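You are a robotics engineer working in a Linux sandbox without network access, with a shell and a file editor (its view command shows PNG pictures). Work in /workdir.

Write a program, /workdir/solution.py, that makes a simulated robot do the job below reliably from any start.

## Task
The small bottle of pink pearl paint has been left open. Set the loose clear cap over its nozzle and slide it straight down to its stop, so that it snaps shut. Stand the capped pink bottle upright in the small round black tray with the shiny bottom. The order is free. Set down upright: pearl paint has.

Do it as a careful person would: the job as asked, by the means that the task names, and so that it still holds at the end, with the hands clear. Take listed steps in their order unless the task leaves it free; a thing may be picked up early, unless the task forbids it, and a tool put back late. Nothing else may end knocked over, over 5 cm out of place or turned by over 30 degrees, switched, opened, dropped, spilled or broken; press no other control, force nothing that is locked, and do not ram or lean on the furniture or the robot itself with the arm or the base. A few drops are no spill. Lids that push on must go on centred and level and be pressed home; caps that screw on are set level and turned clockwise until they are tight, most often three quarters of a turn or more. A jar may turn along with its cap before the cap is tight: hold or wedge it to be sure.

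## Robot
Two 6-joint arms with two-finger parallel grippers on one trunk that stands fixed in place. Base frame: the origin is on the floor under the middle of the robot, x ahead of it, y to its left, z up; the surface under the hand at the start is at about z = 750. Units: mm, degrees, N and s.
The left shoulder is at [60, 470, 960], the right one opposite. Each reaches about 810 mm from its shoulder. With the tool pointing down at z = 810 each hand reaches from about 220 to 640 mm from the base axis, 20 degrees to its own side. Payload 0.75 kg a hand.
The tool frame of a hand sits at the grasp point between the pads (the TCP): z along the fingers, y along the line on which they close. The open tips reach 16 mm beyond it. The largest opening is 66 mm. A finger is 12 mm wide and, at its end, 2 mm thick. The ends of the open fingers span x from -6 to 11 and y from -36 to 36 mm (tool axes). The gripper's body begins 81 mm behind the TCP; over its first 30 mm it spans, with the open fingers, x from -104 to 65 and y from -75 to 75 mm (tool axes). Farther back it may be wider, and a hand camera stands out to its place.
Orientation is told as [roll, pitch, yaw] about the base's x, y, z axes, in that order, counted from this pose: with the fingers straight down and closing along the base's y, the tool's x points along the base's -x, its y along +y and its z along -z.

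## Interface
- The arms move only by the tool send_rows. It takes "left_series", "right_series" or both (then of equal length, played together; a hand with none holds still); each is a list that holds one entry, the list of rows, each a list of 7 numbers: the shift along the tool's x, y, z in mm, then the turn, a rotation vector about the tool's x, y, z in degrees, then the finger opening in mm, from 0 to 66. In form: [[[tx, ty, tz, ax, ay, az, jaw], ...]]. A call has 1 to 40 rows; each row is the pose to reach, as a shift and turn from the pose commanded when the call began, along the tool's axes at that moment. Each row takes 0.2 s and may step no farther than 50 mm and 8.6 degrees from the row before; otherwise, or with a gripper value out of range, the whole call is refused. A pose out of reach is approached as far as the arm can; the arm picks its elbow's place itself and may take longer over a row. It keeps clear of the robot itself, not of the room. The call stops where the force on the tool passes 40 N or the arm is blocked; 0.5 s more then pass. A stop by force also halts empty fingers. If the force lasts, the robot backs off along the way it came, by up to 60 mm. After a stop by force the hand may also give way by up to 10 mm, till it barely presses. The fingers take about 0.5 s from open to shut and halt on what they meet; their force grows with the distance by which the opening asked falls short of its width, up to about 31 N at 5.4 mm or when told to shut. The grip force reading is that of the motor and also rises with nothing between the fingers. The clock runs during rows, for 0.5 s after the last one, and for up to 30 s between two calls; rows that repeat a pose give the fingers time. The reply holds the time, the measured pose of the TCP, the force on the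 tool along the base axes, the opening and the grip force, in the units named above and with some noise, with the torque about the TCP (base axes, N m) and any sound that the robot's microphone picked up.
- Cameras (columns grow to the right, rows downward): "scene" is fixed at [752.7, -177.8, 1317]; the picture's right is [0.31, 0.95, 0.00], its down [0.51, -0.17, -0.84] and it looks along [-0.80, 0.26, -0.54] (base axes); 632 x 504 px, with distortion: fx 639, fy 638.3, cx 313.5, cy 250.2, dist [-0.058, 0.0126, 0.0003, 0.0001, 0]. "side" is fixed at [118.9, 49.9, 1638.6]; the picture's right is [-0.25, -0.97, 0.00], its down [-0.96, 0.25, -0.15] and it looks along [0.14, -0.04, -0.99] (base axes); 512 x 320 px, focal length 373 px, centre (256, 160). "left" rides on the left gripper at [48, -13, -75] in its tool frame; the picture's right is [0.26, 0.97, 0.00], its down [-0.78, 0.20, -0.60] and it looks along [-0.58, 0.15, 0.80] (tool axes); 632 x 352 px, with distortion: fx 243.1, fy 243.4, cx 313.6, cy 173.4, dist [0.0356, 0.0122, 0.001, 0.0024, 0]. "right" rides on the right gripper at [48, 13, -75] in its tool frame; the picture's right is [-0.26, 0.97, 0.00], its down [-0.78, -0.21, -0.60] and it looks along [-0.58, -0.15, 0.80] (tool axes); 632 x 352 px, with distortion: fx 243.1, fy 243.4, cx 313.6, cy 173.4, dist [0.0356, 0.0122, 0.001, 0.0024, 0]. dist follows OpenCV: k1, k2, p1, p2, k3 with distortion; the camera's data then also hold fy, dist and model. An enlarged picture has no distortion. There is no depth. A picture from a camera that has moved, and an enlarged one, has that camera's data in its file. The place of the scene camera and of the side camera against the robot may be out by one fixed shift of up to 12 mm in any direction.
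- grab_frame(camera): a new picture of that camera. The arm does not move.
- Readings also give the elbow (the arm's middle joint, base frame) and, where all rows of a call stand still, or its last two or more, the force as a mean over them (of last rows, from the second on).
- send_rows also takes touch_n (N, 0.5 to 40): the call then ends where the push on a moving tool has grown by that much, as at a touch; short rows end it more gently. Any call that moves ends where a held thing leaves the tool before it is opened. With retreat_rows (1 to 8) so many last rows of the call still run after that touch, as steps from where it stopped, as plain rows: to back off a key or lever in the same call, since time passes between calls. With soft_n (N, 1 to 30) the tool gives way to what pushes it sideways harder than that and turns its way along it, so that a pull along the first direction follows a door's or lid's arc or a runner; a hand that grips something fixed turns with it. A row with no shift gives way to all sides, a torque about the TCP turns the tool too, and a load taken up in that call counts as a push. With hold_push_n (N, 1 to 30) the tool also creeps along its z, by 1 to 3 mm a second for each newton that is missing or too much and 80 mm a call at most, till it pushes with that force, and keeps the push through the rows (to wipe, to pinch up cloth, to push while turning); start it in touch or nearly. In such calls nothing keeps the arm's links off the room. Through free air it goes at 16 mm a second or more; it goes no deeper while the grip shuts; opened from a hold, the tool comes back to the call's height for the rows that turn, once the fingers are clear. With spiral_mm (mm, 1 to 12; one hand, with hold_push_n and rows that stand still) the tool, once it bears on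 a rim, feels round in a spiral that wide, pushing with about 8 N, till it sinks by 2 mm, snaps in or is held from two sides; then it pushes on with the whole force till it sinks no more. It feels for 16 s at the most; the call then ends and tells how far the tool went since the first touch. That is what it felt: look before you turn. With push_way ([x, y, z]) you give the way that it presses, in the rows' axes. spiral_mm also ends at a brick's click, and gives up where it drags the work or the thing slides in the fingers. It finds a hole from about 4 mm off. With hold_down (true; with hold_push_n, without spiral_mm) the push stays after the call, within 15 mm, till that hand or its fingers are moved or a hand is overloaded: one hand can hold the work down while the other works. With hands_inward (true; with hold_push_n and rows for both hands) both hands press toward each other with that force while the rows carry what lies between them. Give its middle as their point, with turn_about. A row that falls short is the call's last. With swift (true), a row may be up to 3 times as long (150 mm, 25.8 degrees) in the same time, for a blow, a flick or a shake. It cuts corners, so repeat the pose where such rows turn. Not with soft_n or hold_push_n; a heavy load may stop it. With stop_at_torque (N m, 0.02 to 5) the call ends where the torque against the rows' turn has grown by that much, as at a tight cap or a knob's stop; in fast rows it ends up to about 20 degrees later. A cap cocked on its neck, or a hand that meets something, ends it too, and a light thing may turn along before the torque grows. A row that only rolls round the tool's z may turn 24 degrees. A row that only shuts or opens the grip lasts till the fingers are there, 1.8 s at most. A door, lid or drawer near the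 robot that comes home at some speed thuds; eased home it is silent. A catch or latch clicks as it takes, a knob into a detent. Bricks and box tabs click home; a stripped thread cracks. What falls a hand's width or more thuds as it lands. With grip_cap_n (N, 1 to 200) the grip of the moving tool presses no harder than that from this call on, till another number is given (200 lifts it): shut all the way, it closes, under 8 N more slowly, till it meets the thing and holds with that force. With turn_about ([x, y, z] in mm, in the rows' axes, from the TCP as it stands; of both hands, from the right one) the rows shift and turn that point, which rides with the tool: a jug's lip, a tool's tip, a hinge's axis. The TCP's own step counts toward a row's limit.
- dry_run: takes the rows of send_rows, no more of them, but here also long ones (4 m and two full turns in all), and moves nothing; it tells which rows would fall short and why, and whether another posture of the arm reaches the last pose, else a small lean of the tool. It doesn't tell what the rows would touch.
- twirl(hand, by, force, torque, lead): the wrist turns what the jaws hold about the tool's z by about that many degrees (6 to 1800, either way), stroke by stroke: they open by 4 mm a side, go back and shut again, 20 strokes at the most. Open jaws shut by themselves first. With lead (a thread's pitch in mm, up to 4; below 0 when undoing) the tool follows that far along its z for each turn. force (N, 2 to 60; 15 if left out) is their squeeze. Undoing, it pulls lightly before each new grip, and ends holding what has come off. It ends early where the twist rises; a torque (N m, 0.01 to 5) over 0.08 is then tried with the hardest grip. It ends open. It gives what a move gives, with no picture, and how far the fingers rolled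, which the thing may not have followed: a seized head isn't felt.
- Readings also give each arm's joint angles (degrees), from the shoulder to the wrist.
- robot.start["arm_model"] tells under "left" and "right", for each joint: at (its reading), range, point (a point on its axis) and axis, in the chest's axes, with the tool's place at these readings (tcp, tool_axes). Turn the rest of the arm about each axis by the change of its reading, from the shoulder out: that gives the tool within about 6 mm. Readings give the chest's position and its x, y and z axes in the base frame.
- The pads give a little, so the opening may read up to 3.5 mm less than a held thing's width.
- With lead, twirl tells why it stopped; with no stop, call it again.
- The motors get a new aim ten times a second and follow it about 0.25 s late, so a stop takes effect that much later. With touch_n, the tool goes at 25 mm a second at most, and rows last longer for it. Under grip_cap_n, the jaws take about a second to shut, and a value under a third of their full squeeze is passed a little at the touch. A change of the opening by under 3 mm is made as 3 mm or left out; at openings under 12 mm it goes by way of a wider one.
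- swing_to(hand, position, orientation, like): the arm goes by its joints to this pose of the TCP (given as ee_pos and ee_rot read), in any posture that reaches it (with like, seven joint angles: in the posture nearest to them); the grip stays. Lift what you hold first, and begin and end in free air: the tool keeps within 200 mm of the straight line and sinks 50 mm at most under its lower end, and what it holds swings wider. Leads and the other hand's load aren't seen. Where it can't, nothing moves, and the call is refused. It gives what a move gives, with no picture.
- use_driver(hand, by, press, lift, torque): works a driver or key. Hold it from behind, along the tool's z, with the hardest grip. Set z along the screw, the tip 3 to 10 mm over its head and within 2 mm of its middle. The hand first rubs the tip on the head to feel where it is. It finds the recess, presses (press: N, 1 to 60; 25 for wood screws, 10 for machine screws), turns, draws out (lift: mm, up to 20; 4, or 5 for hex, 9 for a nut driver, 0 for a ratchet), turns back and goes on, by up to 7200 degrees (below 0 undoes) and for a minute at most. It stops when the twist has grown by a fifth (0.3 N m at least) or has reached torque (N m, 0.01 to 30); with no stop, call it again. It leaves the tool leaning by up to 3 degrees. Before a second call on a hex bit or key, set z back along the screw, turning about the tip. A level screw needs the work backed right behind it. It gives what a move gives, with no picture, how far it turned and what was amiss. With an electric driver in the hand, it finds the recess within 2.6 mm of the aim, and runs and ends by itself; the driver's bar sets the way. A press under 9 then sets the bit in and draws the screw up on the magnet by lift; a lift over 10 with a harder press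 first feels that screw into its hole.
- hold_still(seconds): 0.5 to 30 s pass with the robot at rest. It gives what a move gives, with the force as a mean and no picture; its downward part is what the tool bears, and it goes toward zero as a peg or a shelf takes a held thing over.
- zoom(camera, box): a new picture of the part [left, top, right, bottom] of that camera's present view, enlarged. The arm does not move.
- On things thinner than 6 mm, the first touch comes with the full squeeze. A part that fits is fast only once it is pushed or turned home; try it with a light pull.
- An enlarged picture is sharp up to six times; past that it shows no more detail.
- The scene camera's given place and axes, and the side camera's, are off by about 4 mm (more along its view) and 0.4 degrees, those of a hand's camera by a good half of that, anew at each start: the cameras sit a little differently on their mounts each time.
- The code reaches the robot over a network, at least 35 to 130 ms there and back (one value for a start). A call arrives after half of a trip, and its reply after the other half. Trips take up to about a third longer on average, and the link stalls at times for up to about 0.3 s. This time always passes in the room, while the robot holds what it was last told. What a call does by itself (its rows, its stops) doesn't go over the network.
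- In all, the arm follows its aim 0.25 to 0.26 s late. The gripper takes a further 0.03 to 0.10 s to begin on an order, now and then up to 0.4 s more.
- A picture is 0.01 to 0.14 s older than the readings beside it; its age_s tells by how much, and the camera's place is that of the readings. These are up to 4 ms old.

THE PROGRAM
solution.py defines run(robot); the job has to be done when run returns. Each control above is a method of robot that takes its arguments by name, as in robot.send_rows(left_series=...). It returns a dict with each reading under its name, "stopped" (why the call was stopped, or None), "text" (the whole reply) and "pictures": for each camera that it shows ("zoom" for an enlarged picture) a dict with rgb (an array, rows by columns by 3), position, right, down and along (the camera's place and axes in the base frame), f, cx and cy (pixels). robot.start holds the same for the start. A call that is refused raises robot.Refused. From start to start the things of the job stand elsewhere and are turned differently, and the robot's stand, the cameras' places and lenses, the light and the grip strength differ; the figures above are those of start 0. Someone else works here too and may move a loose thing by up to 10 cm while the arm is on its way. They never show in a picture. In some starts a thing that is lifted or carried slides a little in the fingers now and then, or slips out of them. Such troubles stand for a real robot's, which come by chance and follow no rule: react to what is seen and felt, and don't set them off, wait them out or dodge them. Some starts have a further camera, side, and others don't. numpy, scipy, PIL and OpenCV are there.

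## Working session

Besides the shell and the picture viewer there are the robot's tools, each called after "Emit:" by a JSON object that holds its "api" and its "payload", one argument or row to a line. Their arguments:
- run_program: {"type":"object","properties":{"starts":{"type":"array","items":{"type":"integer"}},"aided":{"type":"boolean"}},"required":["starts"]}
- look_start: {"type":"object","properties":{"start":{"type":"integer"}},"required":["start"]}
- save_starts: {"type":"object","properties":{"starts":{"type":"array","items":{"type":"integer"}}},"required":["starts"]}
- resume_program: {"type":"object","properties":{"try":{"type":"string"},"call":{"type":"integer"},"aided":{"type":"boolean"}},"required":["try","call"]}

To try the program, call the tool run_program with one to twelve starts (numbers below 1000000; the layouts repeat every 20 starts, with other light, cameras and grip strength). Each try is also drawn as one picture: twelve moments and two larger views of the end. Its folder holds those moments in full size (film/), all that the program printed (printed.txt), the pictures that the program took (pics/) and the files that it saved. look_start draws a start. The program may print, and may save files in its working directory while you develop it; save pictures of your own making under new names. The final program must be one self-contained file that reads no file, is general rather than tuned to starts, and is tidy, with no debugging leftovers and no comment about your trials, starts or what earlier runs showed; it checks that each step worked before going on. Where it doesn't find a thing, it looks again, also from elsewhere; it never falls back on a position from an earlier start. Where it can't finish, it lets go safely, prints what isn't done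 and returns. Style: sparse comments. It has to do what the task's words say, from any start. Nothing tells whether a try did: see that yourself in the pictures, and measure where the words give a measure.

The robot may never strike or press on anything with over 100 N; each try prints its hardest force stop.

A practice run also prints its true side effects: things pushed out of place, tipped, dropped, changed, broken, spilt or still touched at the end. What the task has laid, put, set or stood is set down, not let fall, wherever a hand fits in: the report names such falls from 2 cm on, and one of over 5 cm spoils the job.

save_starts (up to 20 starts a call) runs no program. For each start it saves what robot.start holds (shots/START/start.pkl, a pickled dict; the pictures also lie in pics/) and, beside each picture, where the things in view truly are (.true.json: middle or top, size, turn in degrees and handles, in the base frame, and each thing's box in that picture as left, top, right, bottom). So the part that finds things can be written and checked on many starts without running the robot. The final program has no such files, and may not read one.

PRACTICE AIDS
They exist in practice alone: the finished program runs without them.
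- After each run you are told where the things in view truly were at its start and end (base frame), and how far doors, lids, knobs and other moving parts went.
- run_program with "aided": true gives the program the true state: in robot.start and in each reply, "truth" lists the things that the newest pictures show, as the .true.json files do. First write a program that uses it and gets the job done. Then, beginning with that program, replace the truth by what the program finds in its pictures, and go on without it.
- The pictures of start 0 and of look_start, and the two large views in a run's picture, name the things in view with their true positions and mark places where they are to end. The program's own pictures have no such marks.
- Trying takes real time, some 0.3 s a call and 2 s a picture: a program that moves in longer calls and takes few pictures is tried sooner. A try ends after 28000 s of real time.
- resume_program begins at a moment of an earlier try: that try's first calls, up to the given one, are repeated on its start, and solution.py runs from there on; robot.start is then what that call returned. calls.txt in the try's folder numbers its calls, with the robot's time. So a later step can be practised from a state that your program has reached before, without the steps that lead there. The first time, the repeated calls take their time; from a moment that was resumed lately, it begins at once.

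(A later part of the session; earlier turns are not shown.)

```bash
cd /workdir && cat src/d_hand.py src/e_plan.py; cat build.sh hook.sh dev/hooks.py dev/harness.py dev/rec.py
```

```text
# ---------------------------------------------------------------- arms

class Setback(Exception):
    """A step did not work; the table has to be looked at afresh."""


class Arm:
    """Kinematics of one arm, in the frame of its readings."""
    JOINTS = [0, 1, 3, 4, 5, 6]

    def __init__(self, start, side):
        model = start['arm_model'][side]
        chest, centre = np.array(start['chest axes']).T, np.array(start['chest position'])
        self.zero = np.array(model['at'])[self.JOINTS]
        self.limits = np.array(model['range'], float)[self.JOINTS]
        self.limits[4, 0] = 4.0  # a straight wrist would flip over
        self.points = np.array(model['point'])[self.JOINTS] @ chest.T + centre
        self.axes = np.array([unit(chest @ model['axis'][k]) for k in self.JOINTS])
        self.tcp = chest @ model['tcp'] + centre
        self.tool = Rotation.from_matrix(chest @ np.array(model['tool_axes']).T).as_matrix()
        self.shoulder = self.points[1]
        self.wrist = self.tool.T @ (self.points[4] - self.tcp)
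        self.length = np.linalg.norm(self.points[[2, 4]] - self.points[[1, 2]], axis=1).sum()

    def forward(self, q):
        """Position, axes and the Jacobian (mm and degrees per degree) of the tool."""
        R, shift, axes, points = np.eye(3), np.zeros(3), [], []
        for axis, point, angle in zip(self.axes, self.points, q - self.zero):
            axes.append(R @ axis)
            points.append(R @ point + shift)
            step = turn(axis * angle)
            shift = shift + R @ (point - step @ point)
            R = R @ step
        p = R @ self.tcp + shift
        return p, R @ self.tool, np.hstack([np.radians(np.cross(axes, p - points)), axes]).T

    def inverse(self, p, R, q):
        q = np.array(q, float)
        for _ in range(50):
            at, axes, jacobian = self.forward(q)
            error = np.r_[p - at, turn_vector(R @ axes.T)]
            if np.abs(error).max() < 1e-3:
                return q
            step = np.linalg.solve(jacobian.T @ jacobian + 1e-6 * np.eye(6), jacobian.T @ error)
            q += step / max(1, np.abs(step).max() / 15)
        return None

    def slack(self, p, R):
        return self.length - np.linalg.norm(p + R @ self.wrist - self.shoulder)

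    def posture(self, p, R):
        """Joint angles for that pose with the elbow up, or None."""
        if self.slack(p, R) < 6:
            return None
        seed = self.zero.copy()
        seed[0] += self.axes[0, 2] * (azimuth(p + R @ self.wrist - self.shoulder) - azimuth(self.tcp - self.shoulder))
        twist = self.forward(seed)[1].T @ R
        seed[5] += np.sign(self.axes[5] @ self.tool[:, 2]) * azimuth([twist[0, 0] + twist[1, 1], twist[1, 0] - twist[0, 1]])
        q = self.inverse(p, R, seed)
        if q is None:
            return None
        q[5] = (q[5] + 180) % 360 - 180
        return q if np.all((q > self.limits[:, 0] + 6) & (q < self.limits[:, 1] - 6)) else None


class Camera:
    def __init__(self, robot, name):
        self.robot, self.name = robot, name
        self.lens = View(robot.start['pictures'][name])

    def snap(self, box):
        return View(self.robot.zoom(camera=self.name, box=[int(round(v)) for v in box])['pictures']['zoom'])

    def placed(self, view):
        return view

    def look(self, points=None, margin=0.0):
        """A picture enlarged on the points, or the whole view; None if they are outside it."""
        size = self.lens.size
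        if points is None:
            return self.placed(self.snap([0, 0, *size]))
        lens = self.placed(copy.copy(self.lens))
        uv = lens.project(points)
        if lens.shows(uv).mean() < 0.3:
            return None
        spare = margin * lens.scale(points.mean(0))
        low, high = np.maximum(uv.min(0) - spare, 0), np.minimum(uv.max(0) + spare, size)
        half = size * np.clip(((high - low) / size).max(), 1 / 6, 1) / 2
        centre = np.clip((low + high) / 2, half, size - half)
        return self.placed(self.snap([*(centre - half), *(centre + half)]))


class Hand(Camera):
    """One arm with its gripper and camera. Poses are corrected by what the camera has shown of the table."""
    # Degrees that each joint gives under one newton metre.
    GIVE = np.array([0.2, 0.2, 0.2, 0.3, 0.3, 0.3])

    def __init__(self, robot, side):
        super().__init__(robot, side)
        self.sign = 1 if side == 'left' else -1
        self.arm = Arm(robot.start, side)
        self.reading = robot.start
        self.lean, self.rise = np.eye(3), 0.0
        self.mount, self.calibrated = (np.zeros(3), np.eye(3)), False
        self.aim, self.aim_known = self.read_pose(), False
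        self.jaw = 66.0
        p, R = self.read_pose()
        self.lens.place, self.lens.axes = R.T @ (self.lens.place - p), self.lens.axes @ R
        # How far each joint stays off its command while its angle falls and while it grows.
        self.lag = np.array([[0.12, 2.6, 0.6, 0.1, 0.1, 0.2], [-0.12, 0.35, -0.1, -0.1, -0.1, -0.2]])

    def read(self, name):
        return np.array(self.reading[f'{self.name}_{name}'], float)

    @property
    def opening(self):
        return float(self.read('opening'))

    def read_pose(self):
        return self.read('ee_pos'), Rotation.from_euler('xyz', self.read('ee_rot'), degrees=True).as_matrix() @ DOWN

    def pose(self):
        p, R = self.read_pose()
        return p + self.rise * UP, self.lean @ R

    def raw(self, p, R):
        return p - self.rise * UP, self.lean.T @ R

    def joints(self):
        read = self.read('joint angles')[Arm.JOINTS]
        q = self.arm.inverse(*self.read_pose(), read)
        return read if q is None else q

    def posture(self, p, R):
        q = self.arm.posture(*self.raw(p, R))
        if q is None:
            raise Setback(f'a place is beyond the reach of the {self.name} arm')
        return q

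    def swing(self, p, R):
        like = np.insert(self.posture(p, R), 2, 0.0)
        p, R = self.raw(p, R)
        rpy = Rotation.from_matrix(R @ DOWN).as_euler('xyz', degrees=True)
        self.reading = self.robot.swing_to(hand=self.name, position=p.tolist(), orientation=rpy.tolist(), like=like.tolist())
        self.aim, self.aim_known = (p, R), True
        self.check_stop()

    def check_stop(self):
        if self.reading['stopped']:
            self.abandon(f'was stopped: {self.reading["stopped"]}')

    def abandon(self, why):
        self.aim, self.aim_known = self.read_pose(), False
        raise Setback(f'the {self.name} arm {why}')

    def send(self, poses):
        """Commands a run of poses, cut into rows and calls that the robot accepts."""
        path = [self.aim]
        for p, R in poses:
            p0, R0 = path[-1]
            spin = turn_vector(R @ R0.T)
            parts = int(max(np.linalg.norm(p - p0) / 35, np.linalg.norm(spin) / 8)) + 1
            path += [(p0 + (p - p0) * k / parts, turn(spin * k / parts) @ R0) for k in range(1, parts + 1)]
        for first in range(1, len(path), 40):
            (p0, R0), chunk = self.aim, path[first:first + 40]
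            rows = [np.r_[R0.T @ (p - p0), turn_vector(R0.T @ R), self.jaw].tolist() for p, R in chunk]
            self.reading = self.robot.send_rows(**{self.name + '_series': [rows]})
            self.aim = chunk[-1]
            self.check_stop()

    def shift(self, by):
        self.send([(self.aim[0] + by, self.aim[1])])

    def trail(self, change):
        return self.lag.mean(0) + np.clip(change / 0.06, -1, 1) * (self.lag[1] - self.lag[0]) / 2

    def go(self, p=None, R=None, step=14.0, load=None):
        """Moves in a straight line, commanding each joint ahead by what its friction and weight take."""
        here, axes = self.pose()
        p, R = here if p is None else p, axes if R is None else R
        start, goal = self.joints(), self.posture(p, R)
        count = int(max(3, np.linalg.norm(p - here) / step + 1, np.abs(goal - start).max() / 5 + 1))
        path = [start]
        for share in np.arange(1, count + 1) / count:
            blend = start + (goal - start) * share
            q = self.arm.inverse(here + (p - here) * share - self.rise * UP, self.arm.forward(blend)[1], blend)
            path.append(blend if q is None else q)
        changes = np.diff(path, axis=0) * count
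        commands = path[1:] - self.trail(changes)
        if load:
            commands -= self.GIVE * np.degrees(self.arm.forward(start)[2][2]) * load / 1000
        before = self.arm.inverse(*self.aim, start)
        if before is not None:
            commands[0] += 0.25 * (before - start + path[1] - commands[0])
        self.send([self.arm.forward(q)[:2] for q in [*commands, commands[-1]]])
        if np.linalg.norm(self.pose()[0] - p) > 25:
            self.abandon('does not follow')
        if load is None and self.aim_known and np.linalg.norm(p - here) > 12:
            reached = self.joints()
            for j in np.flatnonzero((np.abs(changes[-1]) > 0.06) & ((reached - start) * np.sign(changes[-1]) > 0.05)):
                way = int(changes[-1, j] > 0)
                self.lag[way, j] += 0.3 * np.clip(reached[j] - commands[-1, j] - self.lag[way, j], -0.4, 0.4)

    def part_way(self, p, R, share):
        """The pose that the tool has that far along the way to (p, R)."""
        here, q = self.pose()[0], self.joints()
        return here + share * (p - here), self.lean @ self.arm.forward(q + share * (self.posture(p, R) - q))[1]

    def settle(self, p, R, tolerance=0.7, step=14.0):
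        for _ in range(5):
            self.go(p, R, step)
            if np.linalg.norm(self.pose()[0] - p) < tolerance:
                break

    def grip(self, opening):
        if opening != self.jaw:
            self.jaw = float(opening)
            self.send([self.aim] * 4)

    def bear_down(self, p, R, force, lowest):
        """Sinks along the vertical through p until something bears that force; False if nothing does."""
        load = 0.0
        for _ in range(20 + int(self.pose()[0][2] - lowest)):
            height = self.pose()[0][2]
            if height < lowest:
                break
            self.go(at_height(p, height - 1.5), R, load=load)
            sank = height - self.pose()[0][2]
            if sank < 0.5 and load >= force:
                return True
            load = min(force, load + max(3.0, load / 2)) if sank < 0.5 else load if sank < 2.5 else 0.0
        return False

    def to_room(self, held):
        p, R = self.pose()
        return held._replace(foot=p + R @ held.foot, axes=R @ held.axes)

    def to_tool(self, seen):
        p, R = self.pose()
        return seen._replace(foot=R.T @ (seen.foot - p), axes=R.T @ seen.axes)

    def snap(self, box):
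        view = super().snap(box)
        p, R = self.read_pose()
        view.place, view.axes = R.T @ (view.place - p), view.axes @ R
        return view

    def placed(self, view):
        (p, R), (offset, twist) = self.pose(), self.mount
        view.place = p + R @ twist.T @ (view.place - offset)
        view.axes = view.axes @ twist @ R.T
        view.fingers = [p + part @ R.T for part in fingers(self.opening).parts]
        return view

    def calibrate(self):
        """Finds, once, how the camera sits on the gripper from the outline of the open fingers."""
        if self.calibrated:
            return
        shape = fingers(self.opening)
        centre, half = self.lens.project(shape.middle), self.lens.size / 5
        view = self.snap([*(centre - half), *(centre + half)])
        seen = match(view, shape, shape.middle, [np.eye(3)], 5, [2, 2, 3, 0.2, 0.2, 0.2])
        self.calibrated = seen is not None and seen.score > 0.35
        if self.calibrated:
            self.mount = seen.foot, seen.axes

    def level(self, seen, floor):
        """Takes a thing that stands on the floor as the measure of vertical and of height; gives it corrected."""
        p = self.pose()[0]
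        fix = turn_onto(seen.axis, UP)
        foot = p + fix @ (seen.foot - p)
        self.lean = fix @ self.lean
        self.rise += floor - foot[2]
        return seen._replace(foot=at_height(foot, floor), axes=fix @ seen.axes)


# ---------------------------------------------------------------- planning

CRUISE = TABLE + 138
PINCH = np.array([2.0, 0.0, 11.0])

# How high on a thing it is pinched, and how wide the fingers stand on their way in.
Grip = namedtuple('Grip', 'height opening')
GRIP = {CAP.name: Grip(8.5, 32.0), BOTTLE.name: Grip(27.0, 44.0)}


def girth(shape):
    return np.vstack(shape.parts)[:, 0].max()


def standing(shape, foot):
    return Sighting(shape, foot, np.eye(3))


def lying(shape, spot, yaw):
    axes = turn(yaw * UP) @ turn([0, 90, 0])
    return Sighting(shape, spot + girth(shape) * UP - axes @ shape.middle, axes)


def cap_on(bottle):
    return Sighting(CAP, bottle.foot + SEAT * bottle.axis, bottle.axes)


def gripper_points(opening):
    """Points on the fingers, on the gripper's body and on the camera's line of sight."""
    share = np.linspace(0, 1, 7)[:, None, None]
    jaws = [part[:4] + share * (part[4:] - part[:4]) for part in fingers(opening).parts]
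    body = [[x, y, z] for x in np.linspace(-104, 65, 9) for y in np.linspace(-75, 75, 8) for z in (-81, -111)]
    camera = [[x, y, z] for x, z in ((65, -62), (48, -75)) for y in (-35, 0, 35)]
    sight = PINCH + share[1:, 0] * [46, 0, -86]
    return np.vstack([*jaws[0], *jaws[1], body, camera, sight])


def bulk(seen):
    """Balls (x, y, z, radius) that fill a thing."""
    if seen.shape is TRAY:
        balls = [[*(43 * heading(a) + 7 * UP), 5] for a in range(0, 360, 10)]
    elif seen.shape is CAP:
        balls = [[0, 0, 9, 10]]
    else:
        balls = [[0, 0, z, r] for z, r in ((12, 14), (27, 14), (42, 14), (58, 9), (70, 9), (80, 8))]
    balls = np.array(balls, float)
    return np.c_[seen.foot + balls[:, :3] @ seen.axes.T, balls[:, 3]]


def clearance(points, others):
    if not others:
        return 100.0
    balls = np.vstack([bulk(seen) for seen in others])
    return (np.linalg.norm(points[:, None] - balls[:, :3], axis=2) - balls[:, 3]).min()


def grip_place(seen, R):
    """Where the tool has to be, with those axes, to pinch the thing while the tips stay off what it rests on."""
    height, opening = GRIP[seen.shape.name]
    p = seen.foot + height * seen.axis - R @ PINCH
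    tips = p + np.array([[x, y * (opening / 2 + 2), 16] for x in (-2, 8) for y in (-1, 1)]) @ R.T
    floor = seen.foot[2] + 3.5 if seen.upright else seen.middle[2] - girth(seen.shape) + 2.5
    return p + R[:, 2] / R[2, 2] * max(0.0, floor - tips[:, 2].min())


def way_in(p, R):
    """The places passed on the way down to p: at cruising height with p in view, and a little short of p."""
    near = p - 42 * R[:, 2]
    climb = max(0.0, CRUISE - near[2])
    return near + climb * (R[:, 2] / R[2, 2] if tilt_of(R[2]) > 0 else UP), near


def strain(hand, seen, R, others):
    """How awkward it is to hold the thing with those axes; infinite if it cannot be done."""
    p = grip_place(seen, R)
    far, near = way_in(p, R)
    slack = min(hand.arm.slack(*hand.raw(place, R)) for place in (far, near, p))
    points = gripper_points(GRIP[seen.shape.name].opening) @ R.T
    body = (p + points)[points @ R[:, 2] < -50]
    headroom = (body[:, 2] - np.where(body[:, 0] < PLATE_EDGE, PLATE_TOP, TABLE)).min() - 6
    if slack < 12 or headroom < 4:
        return np.inf
    room = min(clearance(place + points, others) for place in (far, (far + near) / 2, near, (near + p) / 2, p))
    postures = [hand.arm.posture(*hand.raw(place, R)) for place in (p, far)] if room > 3 else [None]
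    if any(q is None or abs(q[5]) > 160 or q[4] < 20 for q in postures):
        return np.inf
    q = postures[0]
    return ((max(0, 50 - slack) / 10) ** 2 + (max(0, 30 - min(room, headroom)) / 5) ** 2 + (max(0, 40 - q[4]) / 10) ** 2
            + abs(q[5]) / 90 + abs(q[3]) / 45 + (tilt_of(R[2]) / 17) ** 2)


def best_stance(hand, seen, tilt, others):
    """(strain, axes) of the easiest way to hold a thing with the fingers at that angle to its axis."""
    outward = azimuth(seen.foot - hand.arm.shoulder)
    options = [(0.0, tool_axes(outward + swing, tilt)) for swing in range(-150, 151, 15)]
    if not seen.upright:
        across = turn_onto(UP, seen.axis) @ tool_axes(azimuth(seen.axis) + (180 if tilt < 0 else 0), tilt)
        options = [(abs(roll) / 3, turn(roll * seen.axis) @ across) for roll in (0, -10, 10, -20, 20)]
    return min(((extra + strain(hand, seen, R, others), R) for extra, R in options), key=lambda option: option[0])


def best_carry(hands, start, end, start_others, end_others):
    """(hand, axes at the start, axes at the end) for taking a thing from one place to another, or None."""
    tilts = (0, 10, 20, 28, 35) if start.upright else [way * a for a in range(42, 139, 6) for way in (1, -1)]
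    # A cap rights itself when it is put down with a lean.
    lean = 18 if start.shape is CAP and end.upright and not start.upright else 0
    plans = []
    for hand in hands:
        for tilt in tilts:
            if abs(tilt) - lean < 60 or not end.upright:
                first, R0 = best_stance(hand, start, tilt, start_others)
                if first < np.inf:
                    last, R1 = best_stance(hand, end, tilt - np.sign(tilt) * lean, end_others)
                    plans.append((first + last, hand, R0, R1))
    best = min(plans, key=lambda plan: plan[0], default=[np.inf])
    return best[1:] if best[0] < np.inf else None
#!/bin/sh
cd /workdir
if [ "$1" = final ]; then cat src/[a-f]_*.py > solution.py; else cat src/[a-f]_*.py dev/rec.py dev/harness.py $1 > solution.py; fi
python3 -m py_compile solution.py && wc -l solution.py
#!/bin/sh
cd /workdir
(echo "SCENARIO = '$*'.split()"; cat dev/hooks.py) > dev/_h.py
./build.sh dev/_h.py
_init = Job.__init__
def _init2(self, robot):
    _init(self, robot)
    self.rng = np.random.default_rng(int(robot.start['pictures']['scene']['rgb'].sum()))
    self.todo = set(SCENARIO)
Job.__init__ = _init2
def _once(self, name):
    if name in self.todo:
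        self.todo.discard(name); _say('## HOOK', name); print('HOOK', name); return True
def _shift(self, seen):
    for _ in range(100):
        s = seen._replace(foot=seen.foot + self.rng.uniform(50, 100) * heading(self.rng.uniform(0, 360)))
        if 230 < s.foot[0] < 500 and all(apart(s.foot, o.foot) > (70 if TRAY in (o.shape, s.shape) else 45) for o in self.others(seen.shape)): break
    self.known[s.shape.name] = s; _say('## shift', s.shape.name, s.foot - seen.foot)
    return s
def _fumble(self, hand):
    hand.grip(hand.opening + 16); hand.send([hand.aim] * 4)
    p = hand.pose()[0]
    hand.go(p + (45 if hand.opening > 30 else 25) * UP, step=20)
    hand.grip(0)
_cap_bottle = Job.cap_bottle
def _cap_bottle2(self, cap, bottle):
    if _once(self, 'moved_cap'): cap = _shift(self, cap)
    if _once(self, 'moved_bottle'): bottle = _shift(self, bottle)
    return _cap_bottle(self, cap, bottle)
Job.cap_bottle = _cap_bottle2
_deliver = Job.deliver
def _deliver2(self, bottle, tray):
    if _once(self, 'moved_tray'): tray = _shift(self, tray)
    if _once(self, 'moved_bottle2'): bottle = _shift(self, bottle)
    if _once(self, 'tip_bottle'):
        others = self.others(BOTTLE)
        hand, R0, R = best_carry(self.hands, bottle, bottle, others, others)
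        self.pick(hand, bottle, R0)
        hand.go(hand.pose()[0] + 14 * UP)
        p, R = hand.pose()
        for _ in range(50):
            R1 = turn(42 * heading(self.rng.uniform(0, 360))) @ R
            q = hand.arm.posture(p, R1)
            if q is not None and q[4] > 30 and hand.arm.slack(p, R1) > 25 and R1[2, 2] < -0.7 and abs(R1[2, 1]) < 0.3: break
        hand.go(p, R1)
        _fumble(self, hand)
        self.weigh_up()
    return _deliver(self, bottle, tray)
Job.deliver = _deliver2
_weigh = Job.weigh_up
def _weigh2(self):
    hand, held, *_ = self.load
    if held.shape is BOTTLE and self.off_tray(hand.to_room(held)) < 62 and _once(self, 'drop_rim'):
        tray = self.known[TRAY.name]; seen = hand.to_room(held)
        goal = at_height(tray.foot, seen.foot[2]) + self.rng.uniform(38, 52) * unit(at_height(seen.foot - tray.foot, 0))
        hand.settle(hand.pose()[0] + goal - seen.foot, hand.pose()[1], 2)
        _fumble(self, hand)
    return _weigh(self)
Job.weigh_up = _weigh2
_lift = Job.lift
def _lift2(self, hand):
    if self.load and self.load.held.shape is CAP and _once(self, 'drop_cap'):
        p, R = hand.pose()
        hand.go(p + 40 * UP)
        for _ in range(50):
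            R1 = turn(35 * heading(self.rng.uniform(0, 360))) @ R
            q = hand.arm.posture(p + 40 * UP, R1)
            if q is not None and q[4] > 30 and hand.arm.slack(p + 40 * UP, R1) > 25: break
        hand.go(p + 40 * UP, R1)
        _fumble(self, hand)
        self.weigh_up()
    return _lift(self, hand)
Job.lift = _lift2
_press = Job.press
def _press2(self, bottle, R):
    if _once(self, 'loose_cap'):
        hand = self.load.hand
        hand.go(hand.pose()[0] + 5 * UP)
        _fumble(self, hand)
        self.weigh_up()
    return _press(self, bottle, R)
Job.press = _press2

import os, sys, traceback
_run = run
_match = match
_L = open('log.txt', 'w')
def _say(*a):
    print('%6.1f' % _R.t, len(_R.log), *a, file=_L, flush=True)
_n = [0]; _F = []
_refine = refine
def _show(view, shape, s, cover, who):
    _n[0] += 1
    _F.append(dict(n=_n[0], call=len(_R.log), who=who, name=shape.name, place=view.place, axes=view.axes, f=view.f, centre=view.centre, fingers=view.fingers, cover=cover, fit=s and (s.foot, s.axes, s.score, s.share)))
    im = (255 * (view.rgb / 255.) ** 0.7).astype('uint8').copy()
    if s is not None:
        b, n, sg = outline(view, s.shape, s.foot, s.axes, cover)
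        for u in view.project(s.foot + b @ s.axes.T):
            cv2.circle(im, (int(round(u[0])), int(round(u[1]))), 1, (0, 255, 0), -1)
    cv2.putText(im, '%d %s %s %s' % (_n[0], shape.name, who, s and '%.2f %.2f' % (s.score, s.share)), (5, 40), 0, 0.6, (255, 255, 0), 1)
    cv2.imwrite('fit%03d.jpg' % _n[0], im[..., ::-1])
    _say('  fit', _n[0], shape.name, who, s and '%.2f %.2f foot %s axis %s' % (s.score, s.share, s.foot, np.degrees(s.axis)))
def match(view, shape, middle, guesses, reach, doubt, cover=(), frame=np.eye(3), tries=1):
    s = _match(view, shape, middle, guesses, reach, doubt, cover, frame, tries)
    if shape is TRAY and (s is None or s.score < 0.45 or _F[-1]['name'] == 'tray' and _F[-1]['call'] == len(_R.log) and _F[-1]['fit'][2] > s.score - 0.02): return s
    _show(view, shape, s, list(view.fingers) + list(cover), sys._getframe(1).f_code.co_name)
    return s
def refine(view, shape, origin, axes, cover, doubt, frame=np.eye(3)):
    s = _refine(view, shape, origin, axes, cover, doubt, frame)
    if sys._getframe(1).f_code.co_name == 'weigh_up': _show(view, shape, s, cover, 'kept')
    return s
_go = Hand.go
def _go2(self, p=None, R=None, step=14.0, load=None):
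    q0 = self.joints()
    try:
        _go(self, p, R, step, load)
    finally:
        here = self.pose()[0]; q = self.joints(); c = self.arm.inverse(*self.aim, q)
        _say('go', self.name[0], here, 'err', None if p is None else here - p, 'F', self.read('wrist_force'), 'jaw', self.opening, '' if load is None else 'load %.1f dq %s lag %s' % (load, np.round(q - q0, 2).tolist(), c is not None and np.round(q - c, 2).tolist()), self.reading['stopped'] or '')
Hand.go = _go2
def _wrap(cls, name):
    f = getattr(cls, name)
    def g(self, *a, **k):
        T = things(_R.truth) if _R.truth else {}
        _say('>>', name, *['%s %s' % (n, T[n]) for n in ('cap', 'bottle', 'tray') if n in T])
        try:
            return f(self, *a, **k)
        except Exception as e:
            _say('!!', name, type(e).__name__, e)
            raise
    setattr(cls, name, g)
for _k in ('survey', 'pick', 'press', 'carry', 'deliver', 'set_down', 'let_go', 'cap_bottle', 'restand', 'recover', 'inspect', 'look_at', 'put_back', 'free_hands', 'rearrange'):
    if hasattr(Job, _k): _wrap(Job, _k)
def run(robot):
    global _R
    np.set_printoptions(suppress=True, precision=1, linewidth=250)
    _R = Recorder(robot)
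    try:
        _run(_R)
    finally:
        pickle.dump(_F, open('fits.pkl', 'wb'))
        for name, kw, r in _R.log:
            if r.get('stopped') or 'click' in r.get('text', '') or 'thud' in r.get('text', ''): _say('TEXT', r.get('t'), r['text'][:400].replace('\n', ' | '))
_pink = pinkness
def pinkness(view, seen, radius, height):
    v = _pink(view, seen, radius, height); _say('  pinkness', height, '%.2f' % v); return v

import pickle
class Recorder:
    def __init__(self, robot):
        self._r = robot; self.start = robot.start; self.Refused = robot.Refused; self.log = []; self.truth = robot.start.get('truth'); self.t = 0
    def __getattr__(self, name):
        def f(**kw):
            r = getattr(self._r, name)(**kw)
            self.log.append((name, kw, r))
            if r.get('truth'): self.truth = r['truth']
            self.t = r.get('t', self.t)
            return r
        return f
def things(truth):
    out = {}
    ts = truth['things'] if isinstance(truth, dict) else truth
    bs = sorted([t for t in ts if t['name'] == 'pearl paint bottle'], key=lambda t: t['centre'][1])
    cs = sorted([t for t in ts if t['name'] == 'pearl paint cap'], key=lambda t: t['centre'][1])
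    if bs: out['bottle'] = np.array(bs[0]['centre'])
    if cs: out['cap'] = np.array(cs[0]['centre'])
    if len(bs) > 1: out['blue'] = np.array(bs[-1]['centre'])
    for t in ts:
        if t['name'] == 'paint tray' and 'centre' in t: out['tray'] = np.array(t['centre']); out['yaw'] = t['yaw']
    return out
```

```bash
cd /workdir && cat > dev/lg.sh <<'E'
#!/bin/sh
grep -vE "weigh_up|load [0-9]|>> (rearr|cap_b|free_h|let_go|carry)|pinkness" runs/$1/log.txt | sed -E 's/ F \[[^]]*\]//' | cut -c1-170
E
chmod +x dev/lg.sh; cat runs/024_start97/printed.txt; dev/lg.sh 024_start97 | grep -v " go " | head -120
```

```text
HOOK drop_cap
Setback: the cap has slipped out.
Setback: the right arm was stopped: stopped in row 3 (right hand): the held thing left the tool; the commanded pose is now the measured one.
Setback: the fingers missed the cap.
Setback: the right arm was stopped: stopped in row 3 (right hand): the held thing left the tool; the commanded pose is now the measured one.
Setback: the cap is lost from sight.
Setback: a place is beyond the reach of the right arm.
Setback: the fingers missed the cap.
Setback: the fingers missed the cap.
Setback: the fingers missed the cap.
Not done: the cap is not snapped onto the pink bottle; the pink bottle is not standing in the tray.
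   0.0 0 >> survey cap [ 370. -120.  760.] bottle [341. -43. 791.] tray [314. 105. 756.]
   7.5 4   fit 1 fingers calibrate 0.68 0.50 foot [-1.4 -0.9 -1.1] axis [ 0.1  0.1 57.3]
   7.5 6   fit 2 pink bottle identify 0.79 0.83 foot [351.5 -43.3 753.4] axis [-1.7 -0.1 57.3]
   7.5 6   fit 3 pink bottle identify 0.23 0.98 foot [322.9 -71.6 756.9] axis [42.4 36.5 12.4]
   7.5 8   fit 4 tray identify 0.65 0.50 foot [323.2  96.7 757.6] axis [ 0.1  0.1 57.3]
   7.5 8   fit 5 tray identify 0.70 0.50 foot [325.2 104.  749.1] axis [-0.1  0.1 57.3]
   7.5 10   fit 6 cap identify 0.82 1.00 foot [ 371.8 -121.   747.8] axis [-0.8 -0.2 57.3]
   7.5 10   fit 7 cap identify 0.63 1.00 foot [ 374.8 -122.2  755.5] axis [-56.6   8.7  -0.1]
  19.7 17   fit 8 fingers calibrate 0.70 0.50 foot [-3.  -0.5  3. ] axis [ 0.1 -0.2 57.3]
  22.0 21   fit 9 blue bottle identify 0.68 1.00 foot [394.2 236.  749.5] axis [ 1.1  2.8 57.2]
  22.0 21   fit 10 blue bottle identify 0.19 1.00 foot [405.4 188.9 774.2] axis [-7.3 56.8  0.5]
  22.0 21 >> pick cap [ 370. -120.  760.] bottle [341. -43. 791.] tray [314. 105. 756.]
  30.2 25   fit 11 pink bottle identify 0.70 1.00 foot [341.3 -42.  753.7] axis [ 1.4  0.4 57.3]
  30.2 25   fit 12 pink bottle identify 0.24 1.00 foot [308.3  10.8 775.6] axis [ 38.2 -42.5   3.5]
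  30.2 27   fit 13 blue bottle identify 0.63 1.00 foot [423.6 247.1 751.3] axis [ 0.1  0.1 57.3]
  30.2 27   fit 14 blue bottle identify 0.35 1.00 foot [422.8 240.6 764.6] axis [ 7.3 56.7 -3.5]
  30.2 28   fit 15 cap identify 0.80 1.00 foot [ 370.7 -117.2  748.7] axis [-0.1 -0.8 57.3]
  30.2 28   fit 16 cap identify 0.54 1.00 foot [ 366.3 -119.6  765.1] axis [ 46.5 -33.2   4.5]
  36.6 32   fit 17 cap track 0.85 1.00 foot [ 369.8 -118.8  750. ] axis [ 0.1  0.6 57.3]
  38.5 34   fit 18 cap track 0.87 1.00 foot [ 369.6 -118.1  750.5] axis [ 0.1  0.2 57.3]
  40.2 35 ## HOOK drop_cap
  50.0 41 !! cap_bottle Setback the cap has slipped out
  50.0 41 >> recover cap [ 327. -127.  755.] bottle [341. -43. 791.] tray [314. 105. 756.]
  55.7 45 >> look_at cap [ 327. -127.  755.] bottle [341. -43. 791.] tray [314. 105. 756.]
  63.6 48   fit 19 pink bottle identify 0.72 1.00 foot [341.7 -39.3 751.1] axis [-0.6 -0.2 57.3]
  63.6 48   fit 20 pink bottle identify 0.22 1.00 foot [396.6 -38.  768.3] axis [-57.2   2.7   0.5]
  63.6 49 >> survey cap [ 327. -127.  755.] bottle [341. -43. 791.] tray [314. 105. 756.]
  69.1 53   fit 21 cap identify 0.49 1.00 foot [ 337.2 -123.7  732.7] axis [ 4.6  3.7 57. ]
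  69.1 53   fit 22 cap identify 0.90 1.00 foot [ 338.5 -119.7  747.8] axis [-45.6 -34.6  -2.6]
  69.1 53 >> restand cap [ 327. -127.  755.] bottle [341. -43. 791.] tray [314. 105. 756.]
  69.1 53 >> pick cap [ 327. -127.  755.] bottle [341. -43. 791.] tray [314. 105. 756.]
  78.3 56   fit 23 cap identify 0.43 1.00 foot [ 328.1 -123.7  746.9] axis [ 6.3  0.8 56.9]
  78.3 56   fit 24 cap identify 0.89 1.00 foot [ 334.3 -119.9  750.7] axis [-44.8 -35.7  -1.8]
  84.2 60   fit 25 cap track 0.91 1.00 foot [ 334.1 -120.3  753.6] axis [-44.8 -35.6  -2.1]
  85.9 62   fit 26 cap track 0.90 1.00 foot [ 334.1 -120.3  754.2] axis [-44.8 -35.6  -2.4]
  91.1 65   fit 27 cap kept 0.88 0.84 foot [ 333.6 -119.1  863.8] axis [-44.9 -35.   -6.5]
  98.8 67   fit 28 cap kept 0.86 0.87 foot [ 324.8 -157.2  862.7] axis [28.3 49.8 -1.5]
  98.8 67 >> set_down cap [ 331. -149.  864.] bottle [341. -43. 791.] tray [314. 105. 756.]
 120.1 81   fit 29 cap identify 0.58 1.00 foot [ 329.7 -152.6  741.2] axis [ -4.4 -11.5  56. ]
 120.1 81   fit 30 cap identify 0.85 1.00 foot [ 326.  -159.4  745.8] axis [27.9 50.   1.5]
 120.1 81 >> restand cap [ 334. -150.  755.] bottle [341. -43. 791.] tray [314. 105. 756.]
 120.1 81 >> pick cap [ 334. -150.  755.] bottle [341. -43. 791.] tray [314. 105. 756.]
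 134.4 84   fit 31 cap identify 0.74 1.00 foot [ 331.  -154.6  751. ] axis [ 7.6  6.3 56.4]
 134.4 84   fit 32 cap identify 0.79 1.00 foot [ 328.9 -158.3  753.4] axis [27.1 50.3 -4. ]
 140.2 88   fit 33 cap track 0.81 1.00 foot [ 328.8 -158.   754.6] axis [26.8 50.4 -5.2]
 147.6 94   fit 34 cap track 0.80 1.00 foot [ 328.9 -157.9  755.5] axis [26.7 50.4 -5.6]
 151.0 97   fit 35 cap kept 0.27 0.85 foot [ 328.5 -158.6  797.5] axis [ 24.2  48.2 -19.4]
 153.2 99   fit 40 cap kept 0.83 0.90 foot [ 325.4 -158.3  794.9] axis [28.8 49.6  0.2]
 153.2 99 >> set_down cap [ 331. -152.  796.] bottle [341. -43. 791.] tray [314. 105. 756.]
 171.2 112   fit 41 cap identify 0.64 1.00 foot [ 331.6 -144.6  731.2] axis [-4.   1.6 57.1]
 171.2 112   fit 42 cap identify 0.73 1.00 foot [ 323.4 -155.2  754.7] axis [31.4 47.7 -4.8]
 171.2 112 >> restand cap [ 329. -149.  755.] bottle [341. -43. 791.] tray [314. 105. 756.]
 171.2 112 >> pick cap [ 329. -149.  755.] bottle [341. -43. 791.] tray [314. 105. 756.]
 178.3 115   fit 43 cap identify 0.50 1.00 foot [ 327.  -150.1  747.8] axis [ 0.8 10.4 56.3]
 178.3 115   fit 44 cap identify 0.79 1.00 foot [ 323.2 -155.1  754.6] axis [31.4 47.8 -3.5]
 183.9 119   fit 45 cap track 0.80 1.00 foot [ 322.7 -155.   755.8] axis [31.1 47.9 -5.1]
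 185.7 121   fit 46 cap track 0.81 1.00 foot [ 322.8 -155.1  756. ] axis [31.1 47.9 -4.9]
 189.2 124   fit 47 cap kept 0.79 0.91 foot [ 322.9 -153.   795.5] axis [32.7 46.6 -6.3]
 190.7 126   fit 48 cap kept 0.81 0.91 foot [ 325.1 -158.7  796.3] axis [25.9 51.1  0.2]
 190.7 126 >> set_down cap [ 331. -152.  796.] bottle [341. -43. 791.] tray [314. 105. 756.]
 210.3 140   fit 49 cap identify 0.62 1.00 foot [ 329.8 -151.4  749.2] axis [ 0.3  9.3 56.5]
 210.3 140   fit 50 cap identify 0.81 1.00 foot [ 326.6 -156.1  754.7] axis [28.4 49.6 -3.2]
 210.3 140 >> restand cap [ 333. -150.  755.] bottle [341. -43. 791.] tray [314. 105. 756.]
 210.3 140 >> pick cap [ 333. -150.  755.] bottle [341. -43. 791.] tray [314. 105. 756.]
 217.0 143   fit 51 cap identify 0.80 1.00 foot [ 329.6 -153.2  751.6] axis [ 0.1 10.6 56.3]
 217.0 143   fit 52 cap identify 0.79 1.00 foot [ 327.3 -156.5  754.2] axis [28.5 49.6 -3.1]
 217.0 143 !! pick Replan 
 217.0 143 !! restand Replan 
 217.0 143 !! rearrange Replan 
 217.0 143 !! cap_bottle Replan 
 217.0 143 >> pick cap [ 333. -150.  755.] bottle [341. -43. 791.] tray [314. 105. 756.]
 221.9 147   fit 53 cap identify 0.72 1.00 foot [ 331.5 -124.8  743.5] axis [ 2.8  6.2 56.9]
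 221.9 147   fit 54 cap identify 0.78 1.00 foot [ 328.2 -130.3  749.2] axis [28.5 49.5  4.4]
 221.9 147 !! pick Replan 
 221.9 147 !! cap_bottle Replan 
 221.9 147 >> restand cap [ 333. -150.  755.] bottle [341. -43. 791.] tray [314. 105. 756.]
 221.9 147 >> pick cap [ 333. -150.  755.] bottle [341. -43. 791.] tray [314. 105. 756.]
 227.7 150   fit 55 pink bottle identify 0.67 0.54 foot [346.  -18.  754.7] axis [-0.9 -9.1 56.6]
 227.7 150   fit 56 pink bottle identify 0.21 0.92 foot [366.9 -58.5 757.7] axis [-19.2  53.3   8.2]
 227.7 152   fit 57 cap identify 0.44 1.00 foot [ 332.6 -127.   746.9] axis [ 6.6 -2.9 56.8]
 227.7 152   fit 58 cap identify 0.86 1.00 foot [ 328.3 -132.3  735.8] axis [28.8 49.1  6.6]
 233.9 156   fit 59 cap track 0.89 0.86 foot [ 326.9 -149.1  737.1] axis [27.9 50.1  0.2]
 241.3 162   fit 60 cap track 0.75 1.00 foot [ 327.8 -155.   743.4] axis [28.6 49.5  4.5]
 248.2 168   fit 61 cap track 0.79 1.00 foot [ 328.1 -155.4  744.3] axis [28.7 49.3  5. ]
 251.0 170 !! carry Setback the right arm was stopped: stopped in row 3 (right hand): the held thing left the tool; the commanded pose is now the measured one
 251.0 170 !! restand Setback the right arm was stopped: stopped in row 3 (right hand): the held thing left the tool; the commanded pose is now the measured one
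 251.0 170 !! rearrange Setback the right arm was stopped: stopped in row 3 (right hand): the held thing left the tool; the commanded pose is now the measured one
 251.0 170 !! cap_bottle Setback the right arm was stopped: stopped in row 3 (right hand): the held thing left the tool; the commanded pose is now the measured one
 251.0 170 >> recover cap [ 329. -155.  755.] bottle [341. -43. 791.] tray [314. 105. 756.]
 257.2 174 >> look_at cap [ 329. -155.  755.] bottle [341. -43. 791.] tray [314. 105. 756.]
 266.2 177   fit 62 pink bottle identify 0.73 1.00 foot [334.3 -49.  756.3] axis [ 1.6  2.7 57.2]
 266.2 177   fit 63 pink bottle identify 0.22 1.00 foot [342.4  -3.6 760.4] axis [  4.6 -57.    2.9]
 266.2 178 >> survey cap [ 329. -155.  755.] bottle [341. -43. 791.] tray [314. 105. 756.]
 275.8 184   fit 64 cap identify 0.62 1.00 foot [ 336.  -108.5  732.9] axis [-6.5  5.3 56.7]
 275.8 184   fit 65 cap identify 0.74 1.00 foot [ 328.7 -115.8  743.6] axis [27.5 50.2  2.4]
 275.8 184 >> restand cap [ 329. -155.  755.] bottle [341. -43. 791.] tray [314. 105. 756.]
 275.8 184 >> pick cap [ 329. -155.  755.] bottle [341. -43. 791.] tray [314. 105. 756.]
 285.2 187   fit 66 pink bottle identify 0.75 1.00 foot [344.1 -18.6 766.3] axis [  0.3 -10.   56.4]
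 285.2 187   fit 67 pink bottle identify 0.33 1.00 foot [346.9 -17.5 763.2] axis [ 2.7 57.1 -3.9]
 285.2 189   fit 68 blue bottle identify 0.63 0.92 foot [423.8 246.3 752. ] axis [-0.1  0.1 57.3]
 285.2 189   fit 69 blue bottle identify 0.35 1.00 foot [423.4 243.8 763.6] axis [14.6 55.2 -5.3]
 285.2 190   fit 70 cap identify 0.31 1.00 foot [ 329.7 -104.7  756.3] axis [ 3.6  0.1 57.2]
 285.2 190   fit 71 cap identify 0.28 1.00 foot [ 356.4 -114.3  769.2] axis [-56.1 -10.9   3.6]
 285.2 192   fit 72 cap identify 0.61 1.00 foot [ 330.9 -149.2  731.9] axis [-2.  -1.4 57.2]
 285.2 192   fit 73 cap identify 0.80 1.00 foot [ 324.3 -161.1  754.1] axis [27.1 50.4 -3.5]
 285.2 192 !! pick Replan 
 285.2 192 !! restand Replan 
 285.2 192 !! rearrange Replan 
 285.2 192 !! cap_bottle Replan 
 285.2 192 >> restand cap [ 329. -155.  755.] bottle [341. -43. 791.] tray [314. 105. 756.]
 285.2 192 >> pick cap [ 329. -155.  755.] bottle [341. -43. 791.] tray [314. 105. 756.]
 294.0 195   fit 74 pink bottle identify 0.76 1.00 foot [344.2 -41.5 751.4] axis [ 0.  -0.5 57.3]
 294.0 195   fit 75 pink bottle identify 0.39 1.00 foot [343.4 -48.  757.4] axis [12.4 55.8 -3.4]
 294.0 197   fit 76 blue bottle identify 0.61 0.97 foot [422.2 245.5 751.4] axis [-0.1  0.2 57.3]
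 294.0 197   fit 77 blue bottle identify 0.34 1.00 foot [423.2 248.  760.9] axis [17.1 54.7 -1.8]
 294.0 198   fit 78 cap identify 0.53 1.00 foot [ 328.  -156.   747.1] axis [-0.3  8.7 56.6]
 294.0 198   fit 79 cap identify 0.79 1.00 foot [ 324.7 -161.3  753. ] axis [26.8 50.5 -2.9]
 300.7 202   fit 80 cap track 0.81 1.00 foot [ 323.9 -161.5  754.6] axis [26.6 50.5 -4.7]
 302.6 204   fit 81 cap track 0.81 1.00 foot [ 323.5 -161.6  754.9] axis [26.6 50.5 -4.5]
 306.2 207   fit 82 cap kept 0.80 0.91 foot [ 324.9 -161.4  795. ] axis [27.1 50.1 -6.2]
```

```bash
cd /workdir && cat runs/024_start98/printed.txt; dev/lg.sh 024_start98 | grep -v " go " | grep -v "blue bottle" | sed -n 14,110p | cut -c1-140
```

```text
HOOK drop_cap
Setback: the cap has slipped out.
Setback: the cap is lost from sight.
Setback: the cap is lost from sight.
Setback: the fingers missed the cap.
Setback: the cap is no longer where it was.
HOOK tip_bottle
Setback: the pink bottle has slipped out.
Not done: the pink bottle is not standing in the tray.
  36.1 31   fit 18 cap track 0.85 1.00 foot [ 366.5 -160.8  750.3] axis [ 0.5 -0.1 57.3]
  40.9 35   fit 19 cap track 0.88 1.00 foot [ 366.6 -160.5  750.1] axis [ 0.2  0.2 57.3]
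  42.7 36 ## HOOK drop_cap
  53.8 42 !! cap_bottle Setback the cap has slipped out
  53.8 42 >> recover cap [ 370. -158.  755.] bottle [ 375. -101.  791.] tray [353.  93. 756.]
  60.1 46 >> look_at cap [ 370. -158.  755.] bottle [ 375. -101.  791.] tray [353.  93. 756.]
  67.5 49   fit 20 pink bottle identify 0.67 1.00 foot [375.7 -91.1 752. ] axis [-0.7  0.  57.3]
  67.5 49   fit 21 pink bottle identify 0.23 1.00 foot [ 346.9 -130.   760.5] axis [39.2 41.6 -3.7]
  67.5 50 >> survey cap [ 370. -158.  755.] bottle [ 375. -101.  791.] tray [353.  93. 756.]
  73.2 54   fit 22 cap identify 0.42 1.00 foot [ 373.5 -146.1  748.9] axis [ 1.7 -7.3 56.8]
  73.2 54   fit 23 cap identify 0.78 1.00 foot [ 372.6 -152.1  750. ] axis [15.4 54.8 -6.6]
  73.2 54 >> restand cap [ 370. -158.  755.] bottle [ 375. -101.  791.] tray [353.  93. 756.]
  73.2 54 >> pick cap [ 370. -158.  755.] bottle [ 375. -101.  791.] tray [353.  93. 756.]
  83.1 57   fit 24 pink bottle identify 0.74 1.00 foot [ 370.4 -103.2  742.1] axis [ 0.5  2.  57.3]
  83.1 57   fit 25 pink bottle identify 0.16 1.00 foot [410.8 -65.6 759.5] axis [-49.9 -27.5   6. ]
  83.1 60   fit 28 cap identify 0.49 1.00 foot [ 360.7 -143.6  718.6] axis [ 5.8 -3.6 56.9]
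  83.1 60   fit 29 cap identify 0.76 1.00 foot [ 365.4 -163.5  753.7] axis [14.7 55.2 -4.2]
  90.2 64   fit 30 cap track 0.78 1.00 foot [ 364.9 -163.   754.9] axis [13.7 55.5 -3.5]
  92.2 66   fit 31 cap track 0.79 1.00 foot [ 365.  -162.7  755.3] axis [13.3 55.6 -3.7]
  97.6 69   fit 32 cap kept 0.92 0.11 foot [ 365.8 -163.1  863.3] axis [12.4 55.5 -7.1]
  99.5 71   fit 33 cap kept 0.91 0.41 foot [ 330.9 -161.2  864.5] axis [22.8 51.7 -9.4]
 101.4 73   fit 34 cap kept 0.74 0.83 foot [ 294.6 -157.7  864.1] axis [28.7 49.5  2.5]
 101.4 73 >> set_down cap [ 302. -162.  857.] bottle [ 375. -101.  791.] tray [353.  93. 756.]
 116.3 82   fit 39 cap identify 0.52 1.00 foot [ 300.  -146.5  755.6] axis [ 2.4  7.  56.8]
 116.3 82   fit 40 cap identify 0.82 1.00 foot [ 296.1 -151.7  761.8] axis [33.  46.8 -1.4]
 116.3 82 >> restand cap [ 304. -162.  755.] bottle [ 375. -101.  791.] tray [353.  93. 756.]
 116.3 82 >> pick cap [ 304. -162.  755.] bottle [ 375. -101.  791.] tray [353.  93. 756.]
 122.4 85   fit 41 pink bottle identify 0.72 1.00 foot [374.5 -79.5 755.4] axis [-0.4 -3.1 57.2]
 122.4 85   fit 42 pink bottle identify 0.27 0.95 foot [334.2 -80.2 759.2] axis [54.7 -0.3 17.2]
 122.4 87   fit 43 cap identify 0.54 0.92 foot [ 308.2 -167.9  717.3] axis [ 2.6  2.7 57.2]
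 122.4 87   fit 44 cap identify 0.89 0.33 foot [ 301.3 -161.5  749.4] axis [32.7 47.  -2.2]
 122.4 89   fit 45 cap identify 0.54 0.95 foot [ 469.2 -256.9  746.6] axis [-15.4  -6.6  54.8]
 122.4 89   fit 46 cap identify 0.55 1.00 foot [ 482.2 -269.8  750. ] axis [-39.1  41.9  -1.2]
 122.4 89 !! pick Replan 
 122.4 89 !! restand Replan 
 122.4 89 !! rearrange Replan 
 122.4 89 !! cap_bottle Replan 
 122.4 89 >> restand cap [ 304. -162.  755.] bottle [ 375. -101.  791.] tray [353.  93. 756.]
 122.4 89 >> pick cap [ 304. -162.  755.] bottle [ 375. -101.  791.] tray [353.  93. 756.]
 130.7 92   fit 47 cap identify 0.47 1.00 foot [ 468.4 -267.1  753.6] axis [-3.9  3.6 57.1]
 130.7 92   fit 48 cap identify 0.55 1.00 foot [ 463.4 -261.9  748.5] axis [ 38.1 -42.7   2.2]
 130.7 94   fit 49 cap identify 0.35 1.00 foot [ 469.5 -239.8  737. ] axis [-2.8 -4.6 57. ]
 130.7 94   fit 50 cap identify 0.53 1.00 foot [ 463.9 -235.6  751.1] axis [ 36.6 -44.1  -1.4]
 130.7 95   fit 51 cap identify 0.42 1.00 foot [ 467.8 -266.2  757.4] axis [ 0.6 -2.3 57.2]
 130.7 95   fit 52 cap identify 0.54 1.00 foot [ 463.2 -261.9  748.8] axis [ 38.3 -42.6   2.2]
 130.7 96   fit 53 cap identify 0.26 1.00 foot [ 632.9 -266.   751.5] axis [-3.6  4.6 57. ]
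 130.7 96   fit 54 cap identify 0.33 1.00 foot [ 637.8 -276.3  753.3] axis [-31.5  47.2  -7.6]
 130.7 98   fit 55 cap identify 0.50 1.00 foot [390.6 258.4 738.5] axis [ 2.4 -3.1 57.2]
 130.7 98   fit 56 cap identify 0.54 1.00 foot [392.2 258.1 749. ] axis [  4.1 -57.1   0.5]
 130.7 99   fit 57 cap identify 0.56 1.00 foot [502.  220.3 739.1] axis [ 2.  -4.2 57.1]
 130.7 99   fit 58 cap identify 0.74 1.00 foot [501.6 215.4 754.4] axis [ 53.8 -19.5  -1.5]
 130.7 99 !! pick Replan 
 130.7 99 !! restand Replan 
 130.7 99 !! rearrange Replan 
 130.7 99 !! cap_bottle Replan 
 130.7 99 >> restand cap [ 304. -162.  755.] bottle [ 375. -101.  791.]
 130.7 99 >> pick cap [ 304. -162.  755.] bottle [ 375. -101.  791.]
 145.1 104   fit 59 cap identify 0.59 1.00 foot [530.  196.  735.6] axis [ 2.4 -4.2 57.1]
 145.1 104   fit 60 cap identify 0.69 1.00 foot [499.  215.  754.1] axis [-21.5 -53.1  -2.8]
 145.1 104 !! pick Replan 
 145.1 104 !! restand Replan 
 145.1 104 !! rearrange Replan 
 145.1 104 !! cap_bottle Replan 
 145.1 104 >> restand cap [410. 200. 826.] bottle [ 375. -101.  791.] tray [353.  93. 756.]
 145.1 104 >> pick cap [410. 200. 826.] bottle [ 375. -101.  791.] tray [353.  93. 756.]
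 151.8 107   fit 61 cap identify 0.62 1.00 foot [497.2 212.4 747. ] axis [ 1.6  8.3 56.7]
 151.8 107   fit 62 cap identify 0.72 1.00 foot [493.6 206.2 748.7] axis [16.2 54.7  5.6]
 151.8 107 !! pick Replan 
 151.8 107 !! restand Replan 
 151.8 107 !! rearrange Replan 
 151.8 107 !! cap_bottle Replan 
 151.8 107 >> restand cap [410. 200. 826.] bottle [ 375. -101.  791.] tray [353.  93. 756.]
 151.8 107 >> pick cap [410. 200. 826.] bottle [ 375. -101.  791.] tray [353.  93. 756.]
 162.2 110   fit 63 pink bottle identify 0.66 1.00 foot [410.1 196.4 757.1] axis [ 1.5  1.4 57.3]
 162.2 110   fit 64 pink bottle identify 0.24 1.00 foot [448.2 204.5 753.9] axis [-54.5 -12.9  12.3]
 162.2 112   fit 65 cap identify 0.65 1.00 foot [503.  207.6 758.3] axis [-1.  -4.7 57.1]
 162.2 112   fit 66 cap identify 0.71 1.00 foot [499.6 209.  767.5] axis [ 52.8 -21.9   3.8]
 162.2 112 !! pick Replan 
 162.2 112 !! restand Replan 
 162.2 112 !! rearrange Replan 
 162.2 112 !! cap_bottle Replan 
 162.2 112 >> restand cap [410. 200. 826.] bottle [ 375. -101.  791.]
 162.2 112 >> pick cap [410. 200. 826.] bottle [ 375. -101.  791.]
 169.9 115   fit 67 cap identify 0.64 1.00 foot [499.1 210.7 766.7] axis [ 5.   1.9 57.1]
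 169.9 115   fit 68 cap identify 0.64 1.00 foot [504.4 216.  750.5] axis [-21.5 -53.1   0.9]
 169.9 115 !! pick Replan 
 169.9 115 !! restand Replan 
 169.9 115 !! rearrange Replan 
 169.9 115 !! cap_bottle Replan 
 169.9 115 >> restand cap [410. 200. 826.] bottle [ 375. -101.  791.] tray [353.  93. 756.]
 169.9 115 >> pick cap [410. 200. 826.] bottle [ 375. -101.  791.] tray [353.  93. 756.]
 175.8 118   fit 69 cap identify 0.63 1.00 foot [500.7 212.7 747.6] axis [ 4.3  8.3 56.5]
 175.8 118   fit 70 cap identify 0.75 1.00 foot [495.2 212.5 770.7] axis [ 53.9 -19.5   1.9]
 175.8 118 !! pick Replan 
 175.8 118 !! restand Replan 
 175.8 118 !! rearrange Replan 
 175.8 118 !! cap_bottle Replan 
```

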